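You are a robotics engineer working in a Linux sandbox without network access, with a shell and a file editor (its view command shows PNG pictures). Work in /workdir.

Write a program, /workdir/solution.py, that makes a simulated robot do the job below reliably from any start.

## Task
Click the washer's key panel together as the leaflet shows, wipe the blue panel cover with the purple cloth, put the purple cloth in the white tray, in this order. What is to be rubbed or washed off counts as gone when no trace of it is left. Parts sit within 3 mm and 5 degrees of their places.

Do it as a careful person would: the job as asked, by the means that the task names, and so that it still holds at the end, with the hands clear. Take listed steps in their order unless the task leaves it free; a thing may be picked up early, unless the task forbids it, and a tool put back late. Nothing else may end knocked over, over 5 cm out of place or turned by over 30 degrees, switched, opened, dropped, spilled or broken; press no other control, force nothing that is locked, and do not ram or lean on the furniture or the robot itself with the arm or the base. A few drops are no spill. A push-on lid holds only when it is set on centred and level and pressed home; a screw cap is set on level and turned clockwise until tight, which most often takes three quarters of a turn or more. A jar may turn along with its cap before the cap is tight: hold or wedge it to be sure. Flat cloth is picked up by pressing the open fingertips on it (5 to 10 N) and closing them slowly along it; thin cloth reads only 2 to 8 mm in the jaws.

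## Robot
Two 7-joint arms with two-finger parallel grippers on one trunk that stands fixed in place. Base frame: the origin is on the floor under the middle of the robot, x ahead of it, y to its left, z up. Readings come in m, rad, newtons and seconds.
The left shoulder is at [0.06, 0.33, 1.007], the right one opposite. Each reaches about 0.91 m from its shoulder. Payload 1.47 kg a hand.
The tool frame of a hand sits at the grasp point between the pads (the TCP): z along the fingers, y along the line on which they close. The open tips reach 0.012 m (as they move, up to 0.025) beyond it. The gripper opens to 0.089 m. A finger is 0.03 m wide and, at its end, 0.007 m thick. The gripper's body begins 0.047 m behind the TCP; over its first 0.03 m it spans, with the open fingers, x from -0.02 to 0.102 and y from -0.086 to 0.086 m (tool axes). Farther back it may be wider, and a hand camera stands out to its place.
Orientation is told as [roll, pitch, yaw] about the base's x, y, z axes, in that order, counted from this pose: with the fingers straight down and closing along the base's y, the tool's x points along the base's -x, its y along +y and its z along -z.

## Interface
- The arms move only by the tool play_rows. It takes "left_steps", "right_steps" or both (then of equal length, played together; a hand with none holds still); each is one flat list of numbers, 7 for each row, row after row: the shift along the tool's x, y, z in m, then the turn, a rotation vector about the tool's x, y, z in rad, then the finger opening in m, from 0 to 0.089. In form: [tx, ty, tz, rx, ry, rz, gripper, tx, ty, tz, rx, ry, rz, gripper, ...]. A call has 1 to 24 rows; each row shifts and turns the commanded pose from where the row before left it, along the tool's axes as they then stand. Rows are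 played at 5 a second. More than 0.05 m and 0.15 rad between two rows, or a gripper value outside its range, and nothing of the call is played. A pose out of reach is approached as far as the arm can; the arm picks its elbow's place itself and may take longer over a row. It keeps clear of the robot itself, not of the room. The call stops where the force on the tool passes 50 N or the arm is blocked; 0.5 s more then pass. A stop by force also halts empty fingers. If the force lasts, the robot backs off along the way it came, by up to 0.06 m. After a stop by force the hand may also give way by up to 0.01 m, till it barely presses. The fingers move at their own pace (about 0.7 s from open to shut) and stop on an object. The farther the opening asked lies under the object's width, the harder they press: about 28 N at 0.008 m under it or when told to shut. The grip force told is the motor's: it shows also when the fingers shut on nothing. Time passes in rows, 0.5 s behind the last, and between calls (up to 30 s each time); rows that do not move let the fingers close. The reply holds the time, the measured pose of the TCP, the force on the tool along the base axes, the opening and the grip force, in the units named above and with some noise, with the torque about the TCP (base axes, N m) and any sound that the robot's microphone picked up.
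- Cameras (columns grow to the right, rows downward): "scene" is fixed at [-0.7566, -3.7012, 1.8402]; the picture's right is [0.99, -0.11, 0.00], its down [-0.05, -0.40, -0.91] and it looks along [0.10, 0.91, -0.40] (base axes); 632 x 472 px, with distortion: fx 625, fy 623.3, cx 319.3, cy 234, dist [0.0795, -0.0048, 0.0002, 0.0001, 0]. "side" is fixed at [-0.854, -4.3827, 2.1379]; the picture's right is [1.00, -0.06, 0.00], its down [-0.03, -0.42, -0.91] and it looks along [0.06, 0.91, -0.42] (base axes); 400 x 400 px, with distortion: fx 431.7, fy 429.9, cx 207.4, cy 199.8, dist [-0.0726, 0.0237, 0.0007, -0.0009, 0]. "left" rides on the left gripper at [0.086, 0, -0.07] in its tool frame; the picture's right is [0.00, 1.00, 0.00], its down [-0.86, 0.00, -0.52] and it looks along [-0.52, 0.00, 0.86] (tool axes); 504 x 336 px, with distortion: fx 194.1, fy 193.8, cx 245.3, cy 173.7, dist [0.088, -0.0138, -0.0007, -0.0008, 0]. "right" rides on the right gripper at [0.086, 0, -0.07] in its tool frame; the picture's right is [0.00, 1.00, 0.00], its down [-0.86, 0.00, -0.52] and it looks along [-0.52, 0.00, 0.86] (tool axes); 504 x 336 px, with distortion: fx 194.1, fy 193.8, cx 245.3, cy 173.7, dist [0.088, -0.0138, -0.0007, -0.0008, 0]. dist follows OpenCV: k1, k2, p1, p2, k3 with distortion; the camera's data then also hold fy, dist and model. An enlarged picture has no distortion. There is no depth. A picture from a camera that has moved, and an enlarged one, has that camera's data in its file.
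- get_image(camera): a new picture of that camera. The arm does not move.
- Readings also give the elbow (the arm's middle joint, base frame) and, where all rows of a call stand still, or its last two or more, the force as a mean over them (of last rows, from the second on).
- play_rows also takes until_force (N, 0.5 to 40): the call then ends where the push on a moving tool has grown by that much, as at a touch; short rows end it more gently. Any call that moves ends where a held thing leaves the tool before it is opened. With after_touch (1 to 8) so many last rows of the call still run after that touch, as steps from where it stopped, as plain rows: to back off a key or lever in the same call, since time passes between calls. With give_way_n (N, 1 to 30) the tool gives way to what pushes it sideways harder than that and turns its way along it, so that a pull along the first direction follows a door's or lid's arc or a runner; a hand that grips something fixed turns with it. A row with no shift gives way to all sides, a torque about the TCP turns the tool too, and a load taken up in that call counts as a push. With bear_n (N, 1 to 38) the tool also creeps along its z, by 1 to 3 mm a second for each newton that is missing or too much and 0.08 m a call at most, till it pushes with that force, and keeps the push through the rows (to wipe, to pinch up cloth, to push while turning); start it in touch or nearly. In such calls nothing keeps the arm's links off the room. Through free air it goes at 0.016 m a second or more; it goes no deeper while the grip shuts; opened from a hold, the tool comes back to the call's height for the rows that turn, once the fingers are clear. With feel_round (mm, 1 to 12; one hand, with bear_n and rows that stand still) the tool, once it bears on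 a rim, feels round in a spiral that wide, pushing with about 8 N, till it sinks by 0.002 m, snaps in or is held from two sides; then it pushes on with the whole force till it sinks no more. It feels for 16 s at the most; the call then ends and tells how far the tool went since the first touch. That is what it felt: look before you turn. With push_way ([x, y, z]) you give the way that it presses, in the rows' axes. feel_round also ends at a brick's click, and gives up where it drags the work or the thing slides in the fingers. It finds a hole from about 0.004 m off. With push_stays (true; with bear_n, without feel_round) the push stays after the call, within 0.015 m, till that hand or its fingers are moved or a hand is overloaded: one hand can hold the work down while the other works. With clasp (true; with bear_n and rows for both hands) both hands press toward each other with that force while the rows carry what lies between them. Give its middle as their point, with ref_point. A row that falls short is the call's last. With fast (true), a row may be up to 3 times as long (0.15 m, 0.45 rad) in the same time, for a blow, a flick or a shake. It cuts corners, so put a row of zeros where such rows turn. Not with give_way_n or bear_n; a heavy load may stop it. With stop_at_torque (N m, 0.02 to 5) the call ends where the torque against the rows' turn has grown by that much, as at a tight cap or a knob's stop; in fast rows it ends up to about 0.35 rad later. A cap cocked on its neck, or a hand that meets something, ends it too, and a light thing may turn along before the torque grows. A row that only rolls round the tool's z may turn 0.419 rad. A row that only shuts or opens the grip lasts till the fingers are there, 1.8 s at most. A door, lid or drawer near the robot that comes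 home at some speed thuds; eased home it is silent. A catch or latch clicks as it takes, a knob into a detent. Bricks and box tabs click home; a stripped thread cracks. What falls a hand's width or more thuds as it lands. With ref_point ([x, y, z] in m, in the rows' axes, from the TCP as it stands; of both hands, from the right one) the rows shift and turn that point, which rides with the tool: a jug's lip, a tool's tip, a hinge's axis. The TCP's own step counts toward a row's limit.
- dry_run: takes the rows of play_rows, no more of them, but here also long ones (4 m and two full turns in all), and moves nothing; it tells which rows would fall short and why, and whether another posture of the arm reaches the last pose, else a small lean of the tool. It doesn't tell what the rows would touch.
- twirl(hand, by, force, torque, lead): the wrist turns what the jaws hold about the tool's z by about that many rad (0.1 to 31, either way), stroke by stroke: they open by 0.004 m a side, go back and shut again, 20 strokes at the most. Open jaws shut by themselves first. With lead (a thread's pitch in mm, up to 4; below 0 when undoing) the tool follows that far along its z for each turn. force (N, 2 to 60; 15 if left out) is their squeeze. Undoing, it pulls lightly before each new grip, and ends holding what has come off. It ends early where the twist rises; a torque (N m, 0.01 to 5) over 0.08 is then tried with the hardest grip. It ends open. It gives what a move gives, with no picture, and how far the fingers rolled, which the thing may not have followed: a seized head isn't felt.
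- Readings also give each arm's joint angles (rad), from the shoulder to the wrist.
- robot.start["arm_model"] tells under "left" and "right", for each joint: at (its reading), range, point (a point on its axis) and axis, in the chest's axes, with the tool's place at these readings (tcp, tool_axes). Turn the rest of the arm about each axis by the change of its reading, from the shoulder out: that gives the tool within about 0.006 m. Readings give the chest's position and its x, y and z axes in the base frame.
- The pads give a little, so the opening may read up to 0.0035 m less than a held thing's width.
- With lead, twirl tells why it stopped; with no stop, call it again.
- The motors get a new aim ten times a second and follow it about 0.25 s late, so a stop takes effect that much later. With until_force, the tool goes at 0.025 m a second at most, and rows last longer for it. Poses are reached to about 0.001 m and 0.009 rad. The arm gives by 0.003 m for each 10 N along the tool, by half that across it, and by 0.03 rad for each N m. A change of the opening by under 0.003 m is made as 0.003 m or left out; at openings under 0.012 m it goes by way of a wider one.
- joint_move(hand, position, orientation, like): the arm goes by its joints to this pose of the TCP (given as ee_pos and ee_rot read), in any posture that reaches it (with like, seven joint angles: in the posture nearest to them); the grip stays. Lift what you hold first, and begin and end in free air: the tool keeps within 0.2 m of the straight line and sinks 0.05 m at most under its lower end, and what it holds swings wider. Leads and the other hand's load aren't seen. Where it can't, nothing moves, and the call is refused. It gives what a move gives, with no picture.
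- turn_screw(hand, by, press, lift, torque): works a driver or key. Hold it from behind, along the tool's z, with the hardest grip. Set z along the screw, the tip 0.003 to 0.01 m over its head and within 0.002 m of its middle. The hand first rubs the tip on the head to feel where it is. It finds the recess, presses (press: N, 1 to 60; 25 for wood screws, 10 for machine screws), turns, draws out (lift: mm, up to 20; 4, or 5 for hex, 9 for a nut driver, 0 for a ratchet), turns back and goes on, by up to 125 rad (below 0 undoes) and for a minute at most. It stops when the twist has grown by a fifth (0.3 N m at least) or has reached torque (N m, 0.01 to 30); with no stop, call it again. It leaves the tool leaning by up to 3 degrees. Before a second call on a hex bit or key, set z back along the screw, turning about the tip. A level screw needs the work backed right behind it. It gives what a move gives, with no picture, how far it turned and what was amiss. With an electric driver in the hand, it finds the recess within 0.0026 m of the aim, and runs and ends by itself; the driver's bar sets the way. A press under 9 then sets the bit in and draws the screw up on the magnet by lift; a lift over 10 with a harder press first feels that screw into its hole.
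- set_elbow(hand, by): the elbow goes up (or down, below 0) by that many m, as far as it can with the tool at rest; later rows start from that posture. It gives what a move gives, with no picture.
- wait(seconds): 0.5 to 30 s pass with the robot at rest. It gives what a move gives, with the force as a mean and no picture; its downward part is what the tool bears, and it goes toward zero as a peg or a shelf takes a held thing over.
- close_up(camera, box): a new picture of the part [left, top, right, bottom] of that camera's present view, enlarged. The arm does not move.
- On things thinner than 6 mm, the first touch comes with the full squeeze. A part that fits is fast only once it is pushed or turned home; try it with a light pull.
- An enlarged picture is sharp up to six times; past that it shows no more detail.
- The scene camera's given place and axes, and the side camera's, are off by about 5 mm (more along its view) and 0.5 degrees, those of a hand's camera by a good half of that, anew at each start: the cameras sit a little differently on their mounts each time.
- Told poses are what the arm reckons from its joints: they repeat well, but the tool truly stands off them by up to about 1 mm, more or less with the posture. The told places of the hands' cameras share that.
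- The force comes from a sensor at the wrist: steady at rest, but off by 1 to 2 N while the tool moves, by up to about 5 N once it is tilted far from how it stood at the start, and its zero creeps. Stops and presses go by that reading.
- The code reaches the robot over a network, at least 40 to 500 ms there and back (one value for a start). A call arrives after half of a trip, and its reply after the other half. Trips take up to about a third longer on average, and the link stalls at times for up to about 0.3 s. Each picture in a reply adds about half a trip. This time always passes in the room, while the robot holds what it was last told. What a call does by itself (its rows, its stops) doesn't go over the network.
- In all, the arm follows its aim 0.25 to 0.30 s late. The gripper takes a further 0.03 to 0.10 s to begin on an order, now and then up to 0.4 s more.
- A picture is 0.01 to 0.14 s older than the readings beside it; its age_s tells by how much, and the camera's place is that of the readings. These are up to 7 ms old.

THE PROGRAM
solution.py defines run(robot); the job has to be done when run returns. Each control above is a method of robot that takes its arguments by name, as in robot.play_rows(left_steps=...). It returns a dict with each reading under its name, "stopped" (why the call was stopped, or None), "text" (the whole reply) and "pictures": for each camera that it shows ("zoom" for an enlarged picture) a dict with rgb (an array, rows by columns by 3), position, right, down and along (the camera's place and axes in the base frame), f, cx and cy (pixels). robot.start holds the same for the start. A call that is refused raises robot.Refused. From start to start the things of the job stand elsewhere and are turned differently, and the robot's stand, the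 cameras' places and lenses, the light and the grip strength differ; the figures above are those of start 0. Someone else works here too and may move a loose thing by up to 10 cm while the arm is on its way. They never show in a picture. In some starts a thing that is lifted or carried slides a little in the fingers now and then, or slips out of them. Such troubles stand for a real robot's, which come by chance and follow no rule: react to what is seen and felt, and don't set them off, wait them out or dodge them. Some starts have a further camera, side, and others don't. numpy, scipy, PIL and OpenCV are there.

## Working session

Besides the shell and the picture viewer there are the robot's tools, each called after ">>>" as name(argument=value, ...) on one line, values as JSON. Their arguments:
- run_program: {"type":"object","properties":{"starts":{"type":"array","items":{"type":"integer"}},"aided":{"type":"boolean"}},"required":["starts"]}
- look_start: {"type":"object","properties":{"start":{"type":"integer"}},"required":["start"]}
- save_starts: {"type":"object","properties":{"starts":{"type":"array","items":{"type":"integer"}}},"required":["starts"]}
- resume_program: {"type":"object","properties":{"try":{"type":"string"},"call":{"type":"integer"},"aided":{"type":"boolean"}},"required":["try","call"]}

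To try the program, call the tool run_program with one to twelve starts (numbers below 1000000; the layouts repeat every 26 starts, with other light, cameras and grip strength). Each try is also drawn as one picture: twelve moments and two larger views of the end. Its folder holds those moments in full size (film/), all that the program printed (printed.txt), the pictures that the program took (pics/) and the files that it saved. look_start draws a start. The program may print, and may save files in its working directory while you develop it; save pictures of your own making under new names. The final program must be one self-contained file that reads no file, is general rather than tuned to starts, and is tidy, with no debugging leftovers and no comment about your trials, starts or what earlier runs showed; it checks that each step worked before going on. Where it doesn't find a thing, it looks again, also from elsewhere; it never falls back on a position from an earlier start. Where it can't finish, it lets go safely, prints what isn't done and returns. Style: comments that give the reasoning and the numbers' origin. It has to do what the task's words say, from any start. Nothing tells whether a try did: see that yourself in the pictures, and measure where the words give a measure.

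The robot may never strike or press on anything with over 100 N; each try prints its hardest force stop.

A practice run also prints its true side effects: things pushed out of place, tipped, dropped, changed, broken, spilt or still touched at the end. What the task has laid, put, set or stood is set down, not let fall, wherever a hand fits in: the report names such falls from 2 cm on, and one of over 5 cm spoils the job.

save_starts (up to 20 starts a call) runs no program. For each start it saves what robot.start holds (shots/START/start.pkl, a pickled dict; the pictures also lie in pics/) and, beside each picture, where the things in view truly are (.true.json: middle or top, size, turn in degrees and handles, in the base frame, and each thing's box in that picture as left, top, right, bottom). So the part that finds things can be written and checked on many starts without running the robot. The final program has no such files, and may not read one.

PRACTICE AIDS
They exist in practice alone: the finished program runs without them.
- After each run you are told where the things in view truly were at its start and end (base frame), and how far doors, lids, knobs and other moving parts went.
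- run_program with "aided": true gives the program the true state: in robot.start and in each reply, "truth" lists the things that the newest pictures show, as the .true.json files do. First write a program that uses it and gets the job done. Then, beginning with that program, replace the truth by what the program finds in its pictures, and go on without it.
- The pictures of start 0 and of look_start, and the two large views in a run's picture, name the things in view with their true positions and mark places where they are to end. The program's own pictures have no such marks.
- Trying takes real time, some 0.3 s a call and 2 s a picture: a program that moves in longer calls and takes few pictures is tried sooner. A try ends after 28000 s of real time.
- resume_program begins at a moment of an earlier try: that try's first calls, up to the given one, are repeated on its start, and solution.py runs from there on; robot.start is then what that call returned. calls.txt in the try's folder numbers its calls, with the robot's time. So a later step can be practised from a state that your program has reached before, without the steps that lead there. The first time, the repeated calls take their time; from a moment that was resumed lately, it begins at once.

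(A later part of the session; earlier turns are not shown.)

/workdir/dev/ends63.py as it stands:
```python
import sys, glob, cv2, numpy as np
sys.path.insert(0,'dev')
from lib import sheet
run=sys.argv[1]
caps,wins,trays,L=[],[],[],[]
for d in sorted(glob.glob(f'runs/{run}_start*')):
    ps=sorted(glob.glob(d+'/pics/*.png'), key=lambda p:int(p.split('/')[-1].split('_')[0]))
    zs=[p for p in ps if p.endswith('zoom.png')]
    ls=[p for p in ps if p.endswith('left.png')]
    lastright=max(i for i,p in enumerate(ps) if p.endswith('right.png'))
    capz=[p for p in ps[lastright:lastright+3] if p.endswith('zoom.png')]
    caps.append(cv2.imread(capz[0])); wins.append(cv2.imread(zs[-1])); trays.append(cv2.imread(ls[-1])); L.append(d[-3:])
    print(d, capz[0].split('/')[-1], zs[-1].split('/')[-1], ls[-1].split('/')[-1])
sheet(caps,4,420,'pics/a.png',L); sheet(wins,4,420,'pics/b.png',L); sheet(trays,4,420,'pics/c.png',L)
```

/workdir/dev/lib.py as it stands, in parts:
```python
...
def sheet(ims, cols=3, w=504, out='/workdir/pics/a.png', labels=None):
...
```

View /workdir/pics/a.png

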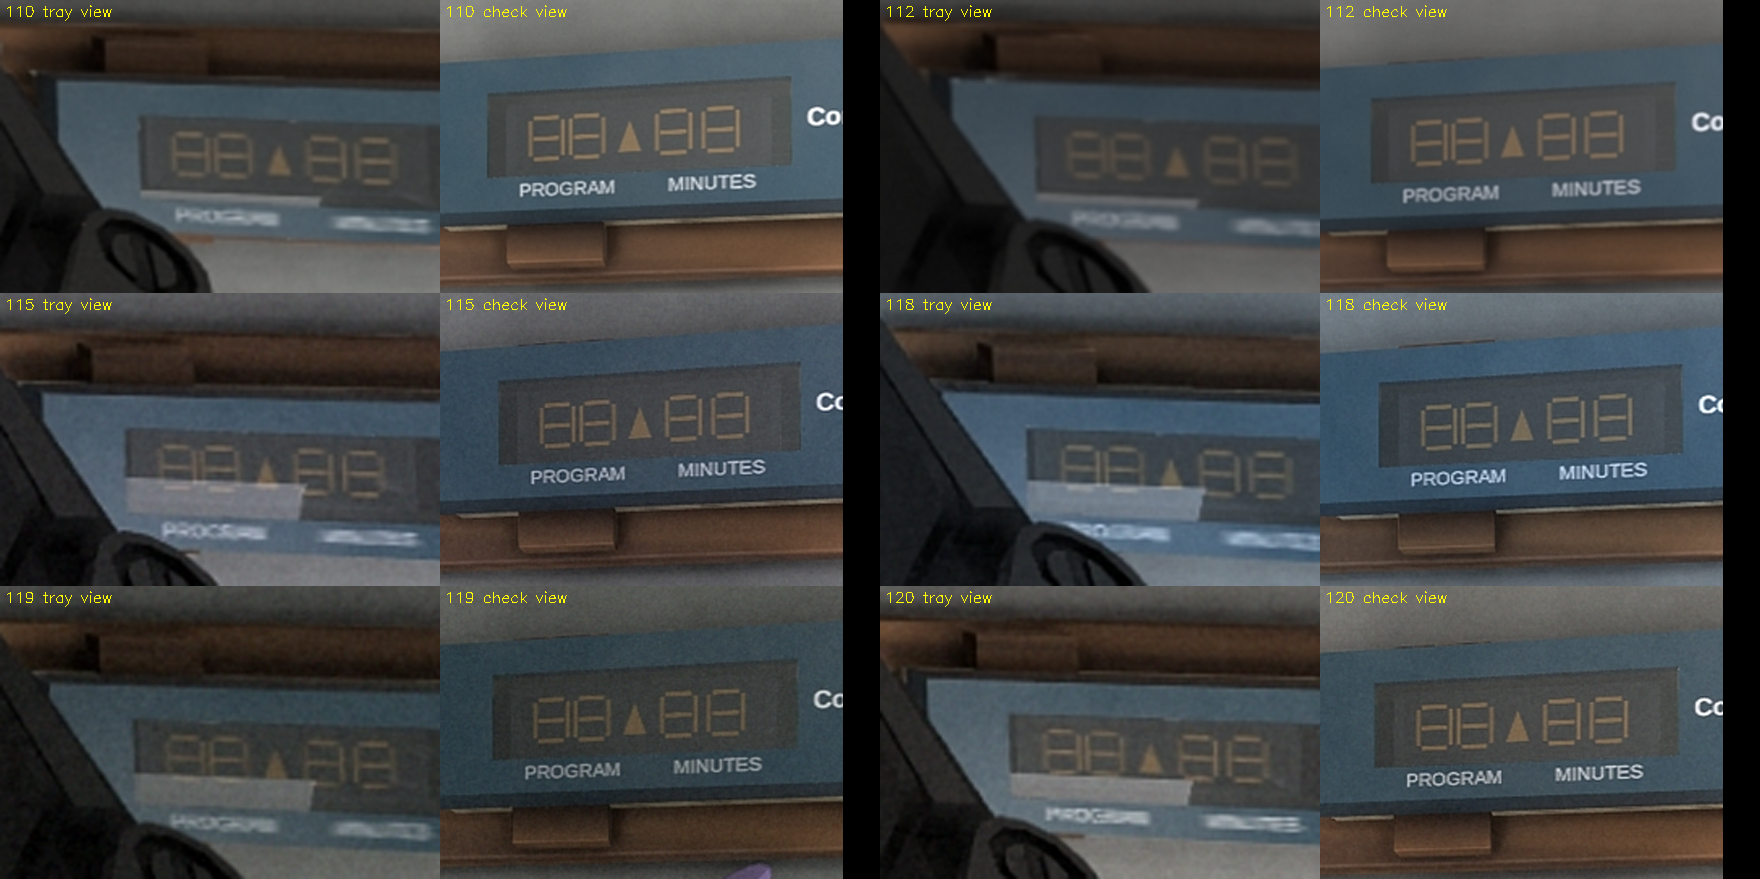

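```bash
cd /workdir; grep -n "def wipe" -A75 solution.py | sed -n 1,150p; ls runs/063_start115/pics | grep png | sort -n | tail -22
```

```text
1805:    def wipe(self):
1806-        """Rub along the window's end of the cover. The cloth cleans a band of over 30 mm in two
1807-        or three strokes; three lanes of four strokes leave a good margin for faint traces."""
1808-        hand = self.left
1809-        if not hand.part:
1810-            self.take_cloth()
1811-        R = attitude(self.cover.yaw + 25 * DEG, 25 * DEG)   # along the cover as nearly as the arm reaches
1812-
1813-        def over(u, v, w):
1814-            return fingers_at(self.cover.at(u, v, w), R, hand.gap)
1815-
1816-        for newtons in (6, 8, 10, 10):
1817-            hand.move(over(HEADER, 0, 110), over(HEADER, 0, 40), step=0.02)
1818-            zero = hand.force
1819-            if not hand.touch(0.03):
1820-                raise Trouble("the cloth does not meet the cover")
1821-            hand.play(hand.still(2))
1822-            for v in (0, 0, 13, 13, -11, -11):
1823-                hand.bear(newtons, np.r_[hand.force[:2], zero[2]])   # anew, as the cloth flattens
1824-                stroke = [Pose(R, [*over(u, v, 0).t[:2], hand.aim.t[2]]) for u in (-170, -40, HEADER)]
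1825-                hand.play(hand.rows(*stroke, step=0.015))
1826-            hand.rise(0.1, 0.02)
1827-            if not len(self.smudges()):
1828-                return
1829-        return "something light still shows on it after four rounds"
1830-
1831-    def stow_cloth(self):
1832-        """Let the cloth's ends touch down in the tray, and lay the rest over toward the middle."""
1833-        hand = self.left
1834-        if not hand.part:
1835-            self.take_cloth()
1836-        self.find_tray()
1837-        ways = [[fingers_at(self.tray.at(u, v + aside, w), attitude(0, tilt * DEG), hand.gap)
1838-                 for v, w in ((28, 135), (28, 90), (-22, 35), (-22, 4))]
1839-                for aside in (0, -12) for u in (-5, -25, -45) for tilt in (30, 40, 50)]
1840-        way = max(ways, key=lambda way: min(0.005, *map(hand.spare_reach, way)))
1841-        hand.move(*way[:3], step=0.015)
1842-        if not hand.touch(0.04, 2):
1843-            raise Trouble("the cloth does not meet the tray's floor")
1844-        hand.release(0.045)
1845-        hand.rise(0.08)
1846-        plan, depth = find_cloth(hand, self.tray.t)
1847-        fit = Fit(TRAY.shapes, self.tray, [plan.shot], LEVEL)
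1848-        self.tray = fit.pose
1849-        if not fit.sure or self.in_tray(plan.points[depth > 0]).min() < 0:
1850-            raise Trouble("the cloth is not all in the tray")
1851-        hand.park()
1852-
1853-
1854-def run(robot):
1855-    job = Job(robot)
1856-    steps = [("the board on its pins", job.fit_board), ("the display on its header", job.fit_display),
1857-             ("the cover on the shell", job.fit_cover)]
1858-    steps += [(f"the {cap.name} in hole {hole + 1}", job.fit_cap, hole) for hole, cap in enumerate(CAPS)]
1859-    steps += [("the check of the caps", job.check_caps), ("the cover wiped", job.wipe),
1860-              ("the cloth in the tray", job.stow_cloth)]
1861-    try:
1862-        job.prepare()
1863-        while steps:
1864-            flaw = job.insist(*steps[0][1:])   # one that need not hold up the steps after it
1865-            name = steps.pop(0)[0]
1866-            print(f"Not done: {name}; {flaw}" if flaw else f"Done: {name}")
1867-    except (Trouble, robot.Refused) as trouble:
1868-        print(f"Giving up: {trouble}. Not done: {', '.join(step[0] for step in steps)}.")
477_zoom.png
479_right.png
493_right.png
494_zoom.png
496_right.png
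497_zoom.png
503_right.png
504_zoom.png
505_zoom.png
521_right.png
522_zoom.png
526_left.png
529_left.png
531_left.png
533_left.png
535_left.png
537_left.png
564_left.png
565_zoom.png
567_left.png
569_left.png
576_left.png
```

```bash
cd /workdir; cat > dev/before63.py <<'E'
import sys, glob, cv2, numpy as np
sys.path.insert(0,'dev')
from lib import sheet
ims,L=[],[]
for s in (115,119):
    d=f'runs/063_start{s}'
    ps=sorted(glob.glob(d+'/pics/*.png'), key=lambda p:int(p.split('/')[-1].split('_')[0]))
    lastright=max(i for i,p in enumerate(ps) if p.endswith('right.png'))
    for p in [ps[lastright]]+[p for p in ps[lastright:] if p.endswith('left.png')][:1]+ps[-5:-3]:
        ims.append(cv2.imread(p)); L.append(f"{s} {p.split('/')[-1]}")
sheet(ims,4,480,'pics/a.png',L)
E
python3 dev/before63.py
```

```text
(no output)
```

View /workdir/pics/a.png

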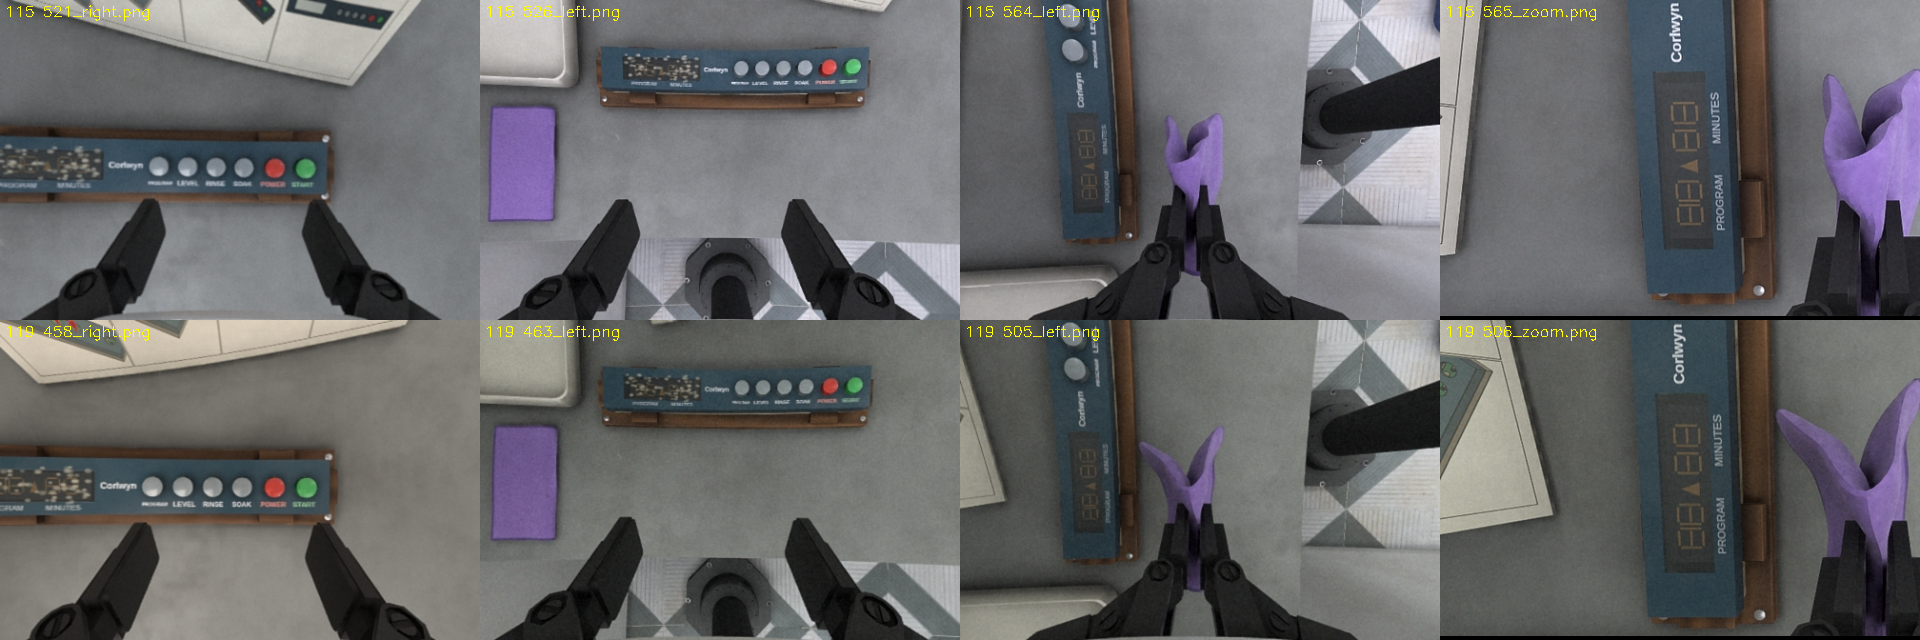

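>>> run_program(starts=[122,123,124,125,126,127,128,129,130,131,132,133])

```text
start 122: the program ran to its end; ended at 861 s after 548 calls; force stops 0; side effects: none; picture: runs/064_start122/film.png
truly, at the start (base frame, m): green circuit board middle [0.639, 0.088, 0.747], turned -87.0 degrees; black display block middle [0.749, -0.275, 0.746], turned -60.0 degrees; blue panel cover middle [0.556, 0.07, 0.747], turned -88.0 degrees; silver key cap middle [0.532, -0.217, 0.75], turned 163.0 degrees; silver key cap middle [0.627, -0.161, 0.75], turned 168.0 degrees; silver key cap middle [0.553, -0.325, 0.75], turned 176.0 degrees; silver key cap middle [0.534, -0.156, 0.75], turned -154.0 degrees; red key cap middle [0.644, -0.205, 0.75], turned -164.0 degrees; green key cap middle [0.679, -0.292, 0.75], turned 149.0 degrees; purple cloth middle [0.62, 0.382, 0.743], its own corners [[0.529, 0.426, 0.742], [0.531, 0.425, 0.745], [0.71, 0.421, 0.745], [0.708, 0.424, 0.742]], 56% lying open; panel tray top [0.86, 0.385, 0.744], turned -90.0 degrees; beige panel shell middle [0.76, 0.05, 0.764], turned -90.0 degrees
truly, at the end (base frame, m): green circuit board middle [0.76, 0.051, 0.767], turned -90.0 degrees; black display block middle [0.76, 0.156, 0.769], turned -90.0 degrees; blue panel cover middle [0.76, 0.051, 0.772], turned -90.0 degrees; purple cloth middle [0.875, 0.356, 0.761], its own corners [[0.866, 0.396, 0.747], [0.865, 0.378, 0.746], [0.853, 0.422, 0.746], [0.862, 0.398, 0.75]], 30% lying open; panel tray top [0.86, 0.385, 0.744], turned -90.0 degrees; white tray middle [0.86, 0.385, 0.755], turned -90.0 degrees; beige panel shell middle [0.76, 0.051, 0.764], turned -90.0 degrees
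Done: the board on its pins
  the jaws did not close on the black display
Done: the display on its header
Done: the cover on the shell
Done: the silver cap in hole 1
Done: the silver cap in hole 2
  the cap slipped out of the fingers
Done: the silver cap in hole 3
Done: the silver cap in hole 4
Done: the red cap in hole 5
  the cap slipped out of the fingers
  the green cap has to be set upright in the open first
  the cap slipped out of the fingers
  the green cap has to be set upright in the open first
Done: the green cap in hole 6
Done: the check of the caps
Done: the cover wiped
Done: the cloth in the tray

start 123: the program ran to its end; ended at 731 s after 450 calls; force stops 0; side effects: none; picture: runs/064_start123/film.png
truly, at the start (base frame, m): green circuit board middle [0.668, 0.035, 0.747], turned -93.0 degrees; black display block middle [0.749, -0.247, 0.746], turned -123.0 degrees; blue panel cover middle [0.57, 0.09, 0.747], turned -87.0 degrees; silver key cap middle [0.554, -0.269, 0.75], turned 168.0 degrees; silver key cap middle [0.663, -0.187, 0.75], turned 142.0 degrees; silver key cap middle [0.706, -0.376, 0.75], turned 173.0 degrees; silver key cap middle [0.643, -0.228, 0.75], turned 177.0 degrees; red key cap middle [0.61, -0.266, 0.75], turned 163.0 degrees; green key cap middle [0.646, -0.332, 0.75], turned 171.0 degrees; purple cloth middle [0.62, 0.382, 0.743], its own corners [[0.53, 0.426, 0.742], [0.531, 0.425, 0.745], [0.71, 0.421, 0.745], [0.709, 0.424, 0.742]], 56% lying open; panel tray top [0.86, 0.385, 0.744], turned -90.0 degrees
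truly, at the end (base frame, m): green circuit board middle [0.76, 0.05, 0.767], turned -90.0 degrees; black display block middle [0.76, 0.155, 0.769], turned -90.0 degrees; blue panel cover middle [0.759, 0.05, 0.772], turned -90.0 degrees; purple cloth middle [0.876, 0.379, 0.758], its own corners [[0.859, 0.403, 0.746], [0.854, 0.346, 0.746], [0.851, 0.436, 0.749], [0.856, 0.411, 0.745]], 31% lying open; panel tray top [0.86, 0.385, 0.744], turned -90.0 degrees; white tray middle [0.86, 0.385, 0.755], turned -90.0 degrees; beige panel shell middle [0.759, 0.05, 0.764], turned -90.0 degrees
Done: the board on its pins
Done: the display on its header
Done: the cover on the shell
Done: the silver cap in hole 1
Done: the silver cap in hole 2
Done: the silver cap in hole 3
Done: the silver cap in hole 4
Done: the red cap in hole 5
Done: the green cap in hole 6
Done: the check of the caps
Done: the cover wiped
Done: the cloth in the tray

start 124: the program ran to its end; ended at 847 s after 440 calls; force stops 0; side effects: none; picture: runs/064_start124/film.png
truly, at the start (base frame, m): green circuit board middle [0.667, 0.104, 0.747], turned -94.0 degrees; black display block middle [0.736, -0.306, 0.746], turned -57.0 degrees; blue panel cover middle [0.562, 0.107, 0.747], turned -95.0 degrees; silver key cap middle [0.647, -0.162, 0.75], turned -163.0 degrees; silver key cap middle [0.656, -0.123, 0.75], turned -180.0 degrees; silver key cap middle [0.575, -0.339, 0.75], turned -157.0 degrees; silver key cap middle [0.611, -0.276, 0.75], turned 164.0 degrees; red key cap middle [0.564, -0.171, 0.75], turned -178.0 degrees; green key cap middle [0.661, -0.291, 0.75], turned 162.0 degrees; purple cloth middle [0.62, 0.382, 0.743], its own corners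 [[0.53, 0.426, 0.742], [0.531, 0.425, 0.745], [0.71, 0.421, 0.745], [0.709, 0.424, 0.742]], 56% lying open; panel tray top [0.86, 0.385, 0.744], turned -90.0 degrees
truly, at the end (base frame, m): green circuit board middle [0.76, 0.05, 0.767], turned -90.0 degrees; black display block middle [0.76, 0.155, 0.769], turned -90.0 degrees; blue panel cover middle [0.76, 0.05, 0.772], turned -90.0 degrees; silver key cap middle [0.76, -0.05, 0.778], turned -149.0 degrees; silver key cap middle [0.76, 0.01, 0.778], turned -166.0 degrees; silver key cap middle [0.76, -0.02, 0.778], turned 172.0 degrees; silver key cap middle [0.76, 0.04, 0.778], turned -165.0 degrees; red key cap middle [0.759, -0.083, 0.778], turned -163.0 degrees; green key cap middle [0.759, -0.115, 0.778], turned -169.0 degrees; purple cloth middle [0.881, 0.37, 0.758], its own corners [[0.879, 0.378, 0.746], [0.853, 0.343, 0.745], [0.857, 0.435, 0.749], [0.859, 0.434, 0.745]], 31% lying open; panel tray top [0.86, 0.385, 0.744], turned -90.0 degrees; white tray middle [0.86, 0.385, 0.755], turned -90.0 degrees; beige panel shell middle [0.76, 0.05, 0.764], turned -90.0 degrees
Done: the board on its pins
Done: the display on its header
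Done: the cover on the shell
Done: the silver cap in hole 1
Done: the silver cap in hole 2
Done: the silver cap in hole 3
Done: the silver cap in hole 4
Done: the red cap in hole 5
Done: the green cap in hole 6
Done: the check of the caps
Done: the cover wiped
Done: the cloth in the tray

start 125: the program ran to its end; ended at 915 s after 448 calls; force stops 0; side effects: none; picture: runs/064_start125/film.png
truly, at the start (base frame, m): green circuit board middle [0.657, 0.045, 0.747], turned -94.0 degrees; black display block middle [0.733, -0.251, 0.746], turned -75.0 degrees; blue panel cover middle [0.553, 0.04, 0.747], turned -88.0 degrees; silver key cap middle [0.58, -0.274, 0.75], turned -176.0 degrees; silver key cap middle [0.657, -0.183, 0.75], turned 177.0 degrees; silver key cap middle [0.628, -0.374, 0.75], turned -164.0 degrees; silver key cap middle [0.622, -0.294, 0.75], turned -175.0 degrees; red key cap middle [0.618, -0.181, 0.75], turned 147.0 degrees; green key cap middle [0.684, -0.35, 0.75], turned 151.0 degrees; purple cloth middle [0.62, 0.382, 0.743], its own corners [[0.53, 0.426, 0.742], [0.531, 0.425, 0.745], [0.71, 0.421, 0.745], [0.709, 0.424, 0.742]], 56% lying open; panel tray top [0.86, 0.385, 0.744], turned -90.0 degrees; beige panel shell middle [0.76, 0.05, 0.764], turned -90.0 degrees
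truly, at the end (base frame, m): green circuit board middle [0.76, 0.05, 0.767], turned -90.0 degrees; black display block middle [0.76, 0.155, 0.769], turned -90.0 degrees; blue panel cover middle [0.759, 0.05, 0.772], turned -90.0 degrees; silver key cap middle [0.76, -0.02, 0.778], turned -147.0 degrees; silver key cap middle [0.76, -0.05, 0.778], turned -170.0 degrees; silver key cap middle [0.76, 0.04, 0.778], turned 168.0 degrees; silver key cap middle [0.76, 0.01, 0.778], turned -150.0 degrees; red key cap middle [0.76, -0.083, 0.778], turned 163.0 degrees; green key cap middle [0.76, -0.115, 0.778], turned -179.0 degrees; purple cloth middle [0.876, 0.379, 0.757], its own corners [[0.856, 0.355, 0.746], [0.846, 0.352, 0.748], [0.842, 0.43, 0.746], [0.843, 0.401, 0.745]], 27% lying open; panel tray top [0.86, 0.385, 0.744], turned -90.0 degrees; white tray middle [0.86, 0.385, 0.755], turned -90.0 degrees; beige panel shell middle [0.759, 0.05, 0.764], turned -90.0 degrees
Done: the board on its pins
Done: the display on its header
Done: the cover on the shell
Done: the silver cap in hole 1
Done: the silver cap in hole 2
Done: the silver cap in hole 3
Done: the silver cap in hole 4
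Done: the red cap in hole 5
Done: the green cap in hole 6
Done: the check of the caps
Done: the cover wiped
Done: the cloth in the tray

start 126: the program ran to its end; ended at 913 s after 471 calls; force stops 0; side effects: none; picture: runs/064_start126/film.png
truly, at the start (base frame, m): green circuit board middle [0.673, 0.036, 0.747], turned -92.0 degrees; black display block middle [0.757, -0.268, 0.746], turned -57.0 degrees; blue panel cover middle [0.583, 0.033, 0.747], turned -91.0 degrees; silver key cap middle [0.558, -0.193, 0.75], turned -173.0 degrees; silver key cap middle [0.652, -0.181, 0.75], turned 161.0 degrees; silver key cap middle [0.626, -0.372, 0.75], turned -143.0 degrees; silver key cap middle [0.661, -0.255, 0.75], turned -170.0 degrees; red key cap middle [0.611, -0.203, 0.75], turned 166.0 degrees; green key cap middle [0.533, -0.267, 0.75], turned 169.0 degrees; purple cloth middle [0.62, 0.382, 0.743], its own corners [[0.53, 0.426, 0.742], [0.531, 0.425, 0.745], [0.71, 0.421, 0.745], [0.709, 0.424, 0.742]], 56% lying open; panel tray top [0.86, 0.385, 0.744], turned -90.0 degrees; teal t-shirt middle [0.771, -0.689, 0.742], its own corners (two of the hem, then the upper outer ends) [[0.565, -0.887, 0.742], [0.518, -0.557, 0.742], [0.85, -0.424, 0.743], [0.92, -0.923, 0.743]], the middle of its top edge [0.972, -0.661, 0.742], 100% lying open; beige panel shell middle [0.76, 0.05, 0.764], turned -90.0 degrees
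truly, at the end (base frame, m): green circuit board middle [0.76, 0.05, 0.767], turned -90.0 degrees; black display block middle [0.76, 0.155, 0.769], turned -90.0 degrees; blue panel cover middle [0.76, 0.05, 0.772], turned -90.0 degrees; purple cloth middle [0.884, 0.379, 0.757], its own corners [[0.875, 0.372, 0.745], [0.86, 0.355, 0.745], [0.856, 0.424, 0.746], [0.857, 0.4, 0.745]], 27% lying open; panel tray top [0.86, 0.385, 0.744], turned -90.0 degrees; white tray middle [0.86, 0.385, 0.755], turned -90.0 degrees; beige panel shell middle [0.76, 0.05, 0.764], turned -90.0 degrees
Done: the board on its pins
  the jaws did not close on the black display
Done: the display on its header
Done: the cover on the shell
Done: the silver cap in hole 1
Done: the silver cap in hole 2
Done: the silver cap in hole 3
Done: the silver cap in hole 4
Done: the red cap in hole 5
Done: the green cap in hole 6
Done: the check of the caps
Done: the cover wiped
Done: the cloth in the tray

start 127: the program ran to its end; ended at 749 s after 466 calls; force stops 0; side effects: none; picture: runs/064_start127/film.png
truly, at the start (base frame, m): green circuit board middle [0.644, 0.061, 0.747], turned -90.0 degrees; black display block middle [0.741, -0.273, 0.746], turned -69.0 degrees; blue panel cover middle [0.554, 0.114, 0.747], turned -93.0 degrees; silver key cap middle [0.682, -0.162, 0.75], turned -171.0 degrees; silver key cap middle [0.555, -0.154, 0.75], turned 165.0 degrees; silver key cap middle [0.686, -0.356, 0.75], turned 165.0 degrees; silver key cap middle [0.655, -0.209, 0.75], turned 159.0 degrees; red key cap middle [0.555, -0.223, 0.75], turned 150.0 degrees; green key cap middle [0.661, -0.295, 0.75], turned -149.0 degrees; purple cloth middle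 [0.62, 0.382, 0.743], its own corners [[0.53, 0.426, 0.742], [0.531, 0.425, 0.745], [0.71, 0.421, 0.745], [0.709, 0.424, 0.742]], 56% lying open; panel tray top [0.86, 0.385, 0.744], turned -90.0 degrees
truly, at the end (base frame, m): green circuit board middle [0.759, 0.05, 0.767], turned -90.0 degrees; black display block middle [0.76, 0.155, 0.769], turned -91.0 degrees; blue panel cover middle [0.759, 0.05, 0.772], turned -90.0 degrees; silver key cap middle [0.759, 0.01, 0.778], turned -171.0 degrees; silver key cap middle [0.759, -0.05, 0.778], turned -180.0 degrees; silver key cap middle [0.759, 0.04, 0.778], turned -167.0 degrees; silver key cap middle [0.759, -0.02, 0.778], turned 174.0 degrees; red key cap middle [0.759, -0.083, 0.778], turned 176.0 degrees; green key cap middle [0.759, -0.115, 0.778], turned -119.0 degrees; purple cloth middle [0.879, 0.357, 0.763], its own corners [[0.864, 0.396, 0.75], [0.871, 0.384, 0.746], [0.864, 0.42, 0.746], [0.861, 0.389, 0.752]], 26% lying open; panel tray top [0.86, 0.385, 0.744], turned -90.0 degrees; white tray middle [0.86, 0.385, 0.755], turned -90.0 degrees; beige panel shell middle [0.759, 0.05, 0.764], turned -90.0 degrees
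  the left arm was stopped: stopped in row 19 (left hand): the arm was blocked (forearm on something outside); the commanded pose is now the measured one
Done: the board on its pins
  the black display slipped out of the fingers
Done: the display on its header
Done: the cover on the shell
Done: the silver cap in hole 1
  the jaws did not close on the cap
Done: the silver cap in hole 2
Done: the silver cap in hole 3
Done: the silver cap in hole 4
Done: the red cap in hole 5
Done: the green cap in hole 6
Done: the check of the caps
Done: the cover wiped
Done: the cloth in the tray

start 128: the program ran to its end; ended at 806 s after 521 calls; force stops 0; side effects: none; picture: runs/064_start128/film.png
truly, at the start (base frame, m): green circuit board middle [0.656, 0.029, 0.747], turned -90.0 degrees; black display block middle [0.742, -0.298, 0.746], turned -110.0 degrees; blue panel cover middle [0.592, 0.101, 0.747], turned -90.0 degrees; silver key cap middle [0.63, -0.264, 0.75], turned 168.0 degrees; silver key cap middle [0.537, -0.127, 0.75], turned -163.0 degrees; silver key cap middle [0.589, -0.309, 0.75], turned 158.0 degrees; silver key cap middle [0.551, -0.208, 0.75], turned -165.0 degrees; red key cap middle [0.614, -0.216, 0.75], turned -178.0 degrees; green key cap middle [0.676, -0.189, 0.75], turned 158.0 degrees; purple cloth middle [0.62, 0.382, 0.743], its own corners [[0.53, 0.426, 0.742], [0.531, 0.425, 0.745], [0.71, 0.421, 0.745], [0.709, 0.424, 0.742]], 56% lying open; panel tray top [0.86, 0.385, 0.744], turned -90.0 degrees
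truly, at the end (base frame, m): green circuit board middle [0.759, 0.051, 0.767], turned -90.0 degrees; black display block middle [0.76, 0.156, 0.769], turned -90.0 degrees; blue panel cover middle [0.759, 0.05, 0.772], turned -90.0 degrees; silver key cap middle [0.759, 0.011, 0.778], turned 64.0 degrees; silver key cap middle [0.759, -0.049, 0.778], turned -150.0 degrees; silver key cap middle [0.759, 0.041, 0.778], turned -172.0 degrees; silver key cap middle [0.759, -0.019, 0.778], turned -135.0 degrees; red key cap middle [0.759, -0.082, 0.778], turned -150.0 degrees; green key cap middle [0.759, -0.114, 0.778], turned 173.0 degrees; purple cloth middle [0.881, 0.383, 0.76], its own corners [[0.873, 0.385, 0.745], [0.859, 0.39, 0.747], [0.855, 0.441, 0.761], [0.861, 0.414, 0.745]], 27% lying open; panel tray top [0.86, 0.385, 0.744], turned -90.0 degrees; white tray middle [0.86, 0.385, 0.755], turned -90.0 degrees; beige panel shell middle [0.759, 0.05, 0.764], turned -90.0 degrees
Done: the board on its pins
Done: the display on its header
Done: the cover on the shell
  the cap slipped out of the fingers
Done: the silver cap in hole 1
  the silver cap has to be set upright in the open first
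  the silver cap has to be set upright in the open first
  the silver cap has to be set upright in the open first
Done: the silver cap in hole 2
Done: the silver cap in hole 3
Done: the silver cap in hole 4
Done: the red cap in hole 5
Done: the green cap in hole 6
Done: the check of the caps
Done: the cover wiped
Done: the cloth in the tray

start 129: the program ran to its end; ended at 933 s after 496 calls; force stops 0; side effects: none; picture: runs/064_start129/film.png
truly, at the start (base frame, m): green circuit board middle [0.646, 0.048, 0.747], turned -90.0 degrees; black display block middle [0.761, -0.28, 0.746], turned -60.0 degrees; blue panel cover middle [0.555, 0.109, 0.747], turned -92.0 degrees; silver key cap middle [0.532, -0.235, 0.75], turned 170.0 degrees; silver key cap middle [0.698, -0.202, 0.75], turned -169.0 degrees; silver key cap middle [0.714, -0.372, 0.75], turned -175.0 degrees; silver key cap middle [0.619, -0.283, 0.75], turned 179.0 degrees; red key cap middle [0.614, -0.234, 0.75], turned -153.0 degrees; green key cap middle [0.667, -0.264, 0.75], turned -146.0 degrees; purple cloth middle [0.62, 0.382, 0.743], its own corners [[0.53, 0.426, 0.742], [0.531, 0.425, 0.745], [0.71, 0.421, 0.745], [0.709, 0.424, 0.742]], 56% lying open; panel tray top [0.86, 0.385, 0.744], turned -90.0 degrees
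truly, at the end (base frame, m): green circuit board middle [0.76, 0.051, 0.767], turned -90.0 degrees; black display block middle [0.76, 0.156, 0.769], turned -90.0 degrees; blue panel cover middle [0.76, 0.05, 0.772], turned -90.0 degrees; silver key cap middle [0.76, -0.049, 0.778], turned -154.0 degrees; silver key cap middle [0.76, 0.011, 0.778], turned -156.0 degrees; silver key cap middle [0.76, 0.041, 0.778], turned 170.0 degrees; silver key cap middle [0.76, -0.019, 0.778], turned -154.0 degrees; red key cap middle [0.76, -0.082, 0.778], turned -122.0 degrees; green key cap middle [0.76, -0.114, 0.779], turned -117.0 degrees; purple cloth middle [0.881, 0.367, 0.761], its own corners [[0.873, 0.406, 0.749], [0.867, 0.386, 0.746], [0.857, 0.436, 0.746], [0.871, 0.408, 0.752]], 31% lying open; panel tray top [0.86, 0.385, 0.744], turned -90.0 degrees; white tray middle [0.86, 0.385, 0.755], turned -90.0 degrees; beige panel shell middle [0.76, 0.05, 0.764], turned -90.0 degrees
  the green circuit board slipped out of the fingers
  the green circuit board slipped out of the fingers
Done: the board on its pins
Done: the display on its header
Done: the cover on the shell
Done: the silver cap in hole 1
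Done: the silver cap in hole 2
Done: the silver cap in hole 3
Done: the silver cap in hole 4
Done: the red cap in hole 5
Done: the green cap in hole 6
Done: the check of the caps
Done: the cover wiped
Done: the cloth in the tray

start 130: the program ran to its end; ended at 755 s after 445 calls; force stops 0; side effects: none; picture: runs/064_start130/film.png
truly, at the start (base frame, m): green circuit board middle [0.65, 0.037, 0.747], turned -90.0 degrees; black display block middle [0.75, -0.282, 0.746], turned -55.0 degrees; blue panel cover middle [0.563, 0.092, 0.747], turned -85.0 degrees; silver key cap middle [0.556, -0.198, 0.75], turned -162.0 degrees; silver key cap middle [0.704, -0.192, 0.75], turned -167.0 degrees; silver key cap middle [0.62, -0.249, 0.75], turned -166.0 degrees; silver key cap middle [0.575, -0.248, 0.75], turned -175.0 degrees; red key cap middle [0.644, -0.185, 0.75], turned 168.0 degrees; green key cap middle [0.645, -0.314, 0.75], turned 165.0 degrees; purple cloth middle [0.62, 0.382, 0.743], its own corners [[0.529, 0.426, 0.742], [0.531, 0.425, 0.745], [0.71, 0.421, 0.745], [0.708, 0.424, 0.742]], 56% lying open; panel tray top [0.86, 0.385, 0.744], turned -90.0 degrees
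truly, at the end (base frame, m): green circuit board middle [0.759, 0.05, 0.767], turned -90.0 degrees; black display block middle [0.76, 0.155, 0.769], turned -90.0 degrees; blue panel cover middle [0.759, 0.051, 0.772], turned -90.0 degrees; purple cloth middle [0.879, 0.361, 0.752], its own corners [[0.861, 0.376, 0.745], [0.862, 0.365, 0.745], [0.842, 0.435, 0.749], [0.841, 0.435, 0.746]], 38% lying open; panel tray top [0.86, 0.385, 0.744], turned -90.0 degrees; white tray middle [0.86, 0.385, 0.755], turned -90.0 degrees; beige panel shell middle [0.759, 0.051, 0.764], turned -90.0 degrees
Done: the board on its pins
Done: the display on its header
Done: the cover on the shell
Done: the silver cap in hole 1
Done: the silver cap in hole 2
Done: the silver cap in hole 3
Done: the silver cap in hole 4
Done: the red cap in hole 5
Done: the green cap in hole 6
Done: the check of the caps
Done: the cover wiped
Done: the cloth in the tray

start 131: the program ran to its end; ended at 682 s after 461 calls; force stops 0; side effects: none; picture: runs/064_start131/film.png
truly, at the start (base frame, m): green circuit board middle [0.668, 0.113, 0.747], turned -87.0 degrees; black display block middle [0.76, -0.252, 0.746], turned -126.0 degrees; blue panel cover middle [0.572, 0.05, 0.747], turned -86.0 degrees; silver key cap middle [0.624, -0.27, 0.75], turned 175.0 degrees; silver key cap middle [0.661, -0.128, 0.75], turned 178.0 degrees; silver key cap middle [0.546, -0.228, 0.75], turned -179.0 degrees; silver key cap middle [0.671, -0.169, 0.75], turned -159.0 degrees; red key cap middle [0.649, -0.215, 0.75], turned 168.0 degrees; green key cap middle [0.558, -0.283, 0.75], turned 152.0 degrees; purple cloth middle [0.62, 0.382, 0.743], its own corners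 [[0.53, 0.426, 0.742], [0.531, 0.425, 0.745], [0.71, 0.421, 0.745], [0.709, 0.424, 0.742]], 56% lying open; panel tray top [0.86, 0.385, 0.744], turned -90.0 degrees
truly, at the end (base frame, m): green circuit board middle [0.76, 0.05, 0.767], turned -90.0 degrees; black display block middle [0.76, 0.155, 0.769], turned -90.0 degrees; blue panel cover middle [0.759, 0.05, 0.772], turned -90.0 degrees; silver key cap middle [0.76, 0.04, 0.778], turned -154.0 degrees; silver key cap middle [0.759, -0.02, 0.778], turned 179.0 degrees; silver key cap middle [0.759, -0.05, 0.778], turned -150.0 degrees; silver key cap middle [0.759, 0.01, 0.778], turned -144.0 degrees; red key cap middle [0.759, -0.083, 0.778], turned -176.0 degrees; green key cap middle [0.759, -0.115, 0.778], turned -178.0 degrees; purple cloth middle [0.878, 0.381, 0.76], its own corners [[0.873, 0.387, 0.746], [0.857, 0.391, 0.746], [0.861, 0.438, 0.753], [0.866, 0.434, 0.745]], 28% lying open; panel tray top [0.86, 0.385, 0.744], turned -90.0 degrees; white tray middle [0.86, 0.385, 0.755], turned -90.0 degrees; beige panel shell middle [0.759, 0.05, 0.764], turned -90.0 degrees
  the green circuit board slipped out of the fingers
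Done: the board on its pins
Done: the display on its header
Done: the cover on the shell
Done: the silver cap in hole 1
Done: the silver cap in hole 2
Done: the silver cap in hole 3
Done: the silver cap in hole 4
Done: the red cap in hole 5
Done: the green cap in hole 6
Done: the check of the caps
Done: the cover wiped
Done: the cloth in the tray

start 132: the program ran to its end; ended at 762 s after 449 calls; force stops 0; side effects: none; picture: runs/064_start132/film.png
truly, at the start (base frame, m): green circuit board middle [0.658, 0.001, 0.747], turned -88.0 degrees; black display block middle [0.753, -0.304, 0.746], turned -58.0 degrees; blue panel cover middle [0.569, 0.02, 0.747], turned -95.0 degrees; silver key cap middle [0.539, -0.256, 0.75], turned 156.0 degrees; silver key cap middle [0.667, -0.215, 0.75], turned 176.0 degrees; silver key cap middle [0.617, -0.344, 0.75], turned 173.0 degrees; silver key cap middle [0.632, -0.257, 0.75], turned -160.0 degrees; red key cap middle [0.714, -0.188, 0.75], turned 161.0 degrees; green key cap middle [0.684, -0.294, 0.75], turned 178.0 degrees; purple cloth middle [0.62, 0.382, 0.743], its own corners [[0.53, 0.426, 0.742], [0.531, 0.425, 0.745], [0.71, 0.421, 0.745], [0.709, 0.424, 0.742]], 56% lying open; panel tray top [0.86, 0.385, 0.744], turned -90.0 degrees; teal t-shirt middle [0.771, -0.689, 0.742], its own corners (two of the hem, then the upper outer ends) [[0.565, -0.887, 0.742], [0.518, -0.557, 0.742], [0.85, -0.424, 0.743], [0.92, -0.923, 0.743]], the middle of its top edge [0.972, -0.661, 0.742], 100% lying open
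truly, at the end (base frame, m): green circuit board middle [0.76, 0.05, 0.767], turned -90.0 degrees; black display block middle [0.76, 0.155, 0.769], turned -90.0 degrees; blue panel cover middle [0.76, 0.05, 0.772], turned -90.0 degrees; purple cloth middle [0.88, 0.374, 0.758], its own corners [[0.876, 0.379, 0.746], [0.86, 0.364, 0.746], [0.849, 0.434, 0.749], [0.853, 0.436, 0.745]], 31% lying open; panel tray top [0.86, 0.385, 0.744], turned -90.0 degrees; white tray middle [0.86, 0.385, 0.755], turned -90.0 degrees; beige panel shell middle [0.76, 0.05, 0.764], turned -90.0 degrees
Done: the board on its pins
Done: the display on its header
Done: the cover on the shell
Done: the silver cap in hole 1
Done: the silver cap in hole 2
Done: the silver cap in hole 3
Done: the silver cap in hole 4
Done: the red cap in hole 5
Done: the green cap in hole 6
Done: the check of the caps
Done: the cover wiped
Done: the cloth in the tray

start 133: the program ran to its end; ended at 700 s after 442 calls; force stops 0; side effects: none; picture: runs/064_start133/film.png
truly, at the start (base frame, m): green circuit board middle [0.666, 0.073, 0.747], turned -90.0 degrees; black display block middle [0.77, -0.253, 0.746], turned -94.0 degrees; blue panel cover middle [0.58, 0.052, 0.747], turned -89.0 degrees; silver key cap middle [0.605, -0.253, 0.75], turned -168.0 degrees; silver key cap middle [0.666, -0.156, 0.75], turned -158.0 degrees; silver key cap middle [0.571, -0.328, 0.75], turned -163.0 degrees; silver key cap middle [0.644, -0.271, 0.75], turned -172.0 degrees; red key cap middle [0.699, -0.245, 0.75], turned 154.0 degrees; green key cap middle [0.607, -0.207, 0.75], turned -153.0 degrees; purple cloth middle [0.62, 0.382, 0.743], its own corners [[0.53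, 0.426, 0.742], [0.531, 0.425, 0.745], [0.71, 0.421, 0.745], [0.709, 0.424, 0.742]], 56% lying open; panel tray top [0.86, 0.385, 0.744], turned -90.0 degrees; teal t-shirt middle [0.771, -0.689, 0.742], its own corners (two of the hem, then the upper outer ends) [[0.565, -0.887, 0.742], [0.518, -0.557, 0.742], [0.85, -0.424, 0.743], [0.92, -0.923, 0.743]], the middle of its top edge [0.972, -0.661, 0.742], 100% lying open
truly, at the end (base frame, m): green circuit board middle [0.759, 0.051, 0.767], turned -90.0 degrees; black display block middle [0.76, 0.156, 0.769], turned -90.0 degrees; blue panel cover middle [0.759, 0.05, 0.772], turned -90.0 degrees; purple cloth middle [0.877, 0.378, 0.76], its own corners [[0.877, 0.377, 0.746], [0.854, 0.38, 0.745], [0.855, 0.433, 0.746], [0.858, 0.406, 0.745]], 29% lying open; panel tray top [0.86, 0.385, 0.744], turned -90.0 degrees; white tray middle [0.86, 0.385, 0.755], turned -90.0 degrees; beige panel shell middle [0.759, 0.05, 0.764], turned -90.0 degrees
Done: the board on its pins
Done: the display on its header
Done: the cover on the shell
Done: the silver cap in hole 1
Done: the silver cap in hole 2
Done: the silver cap in hole 3
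Done: the silver cap in hole 4
Done: the red cap in hole 5
Done: the green cap in hole 6
Done: the check of the caps
Done: the cover wiped
Done: the cloth in the tray
```

```bash
cd /workdir; python3 dev/ends63.py 064 >/dev/null; head -30 runs/064_start127/calls.txt | cut -c1-200; ls runs/064_start127/pics | grep png | sort -n | head -20; grep -n -i "wall\|elbow" solution.py
```

```text
1 3.0 s play_rows
2 6.1 s play_rows
3 7.7 s joint_move
4 10.4 s play_rows
5 10.5 s get_image
6 17.2 s play_rows
7 18.9 s play_rows
8 21.6 s joint_move
9 24.3 s play_rows
10 24.4 s get_image
11 30.5 s play_rows
12 30.6 s get_image
13 30.8 s close_up
14 34.0 s play_rows
15 34.1 s get_image
16 34.3 s close_up
17 37.3 s play_rows
18 37.4 s get_image
19 37.6 s close_up
20 40.6 s play_rows
21 40.8 s get_image
22 41.0 s close_up
23 44.2 s play_rows
24 44.3 s get_image
25 44.5 s close_up
26 46.4 s play_rows
27 49.8 s joint_move
28 51.8 s play_rows
29 51.9 s get_image
30 56.5 s play_rows
000_left.png
000_right.png
000_scene.png
000_side.png
006_left.png
013_left.png
016_left.png
017_zoom.png
019_left.png
020_zoom.png
023_left.png
024_zoom.png
026_left.png
027_zoom.png
030_left.png
031_zoom.png
036_right.png
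039_right.png
040_zoom.png
042_right.png
141:WORKSPACE = 0.53    # how far to the left the hand may go: there the table ends at a wall
630:        self.joints, self.elbow = reply[self.side + "_joint angles"], reply[self.side + "_elbow"]
644:        """How far the arm (0.297 + 0.351 m) is from being stretched out, or the hand from the wall;
651:        """The angle between forearm and fingers with the elbow up; it counts against the pose
679:                    raise Trouble("the left hand would come too near the wall")
741:        if abs(self.joints[2]) > 1.1 or abs(self.joints[4]) > 2 or abs(self.elbow[1]) > 0.44:
746:        # swinging its elbow out, as far as the wall; so such a turn is made with the fingers down.
755:        """Get out of the way, and into a plain posture: with many moves the elbow drifts sideways,
1511:            # One that is not face up is the right hand's work: the left elbow would meet the wall.
1578:            # flat. Jaws that close 13.5 mm off the shell's middle stay clear of the wall.
1767:        after a fall it may lie across the panel, or across the tray's wall (18 mm with its slope)."""
```

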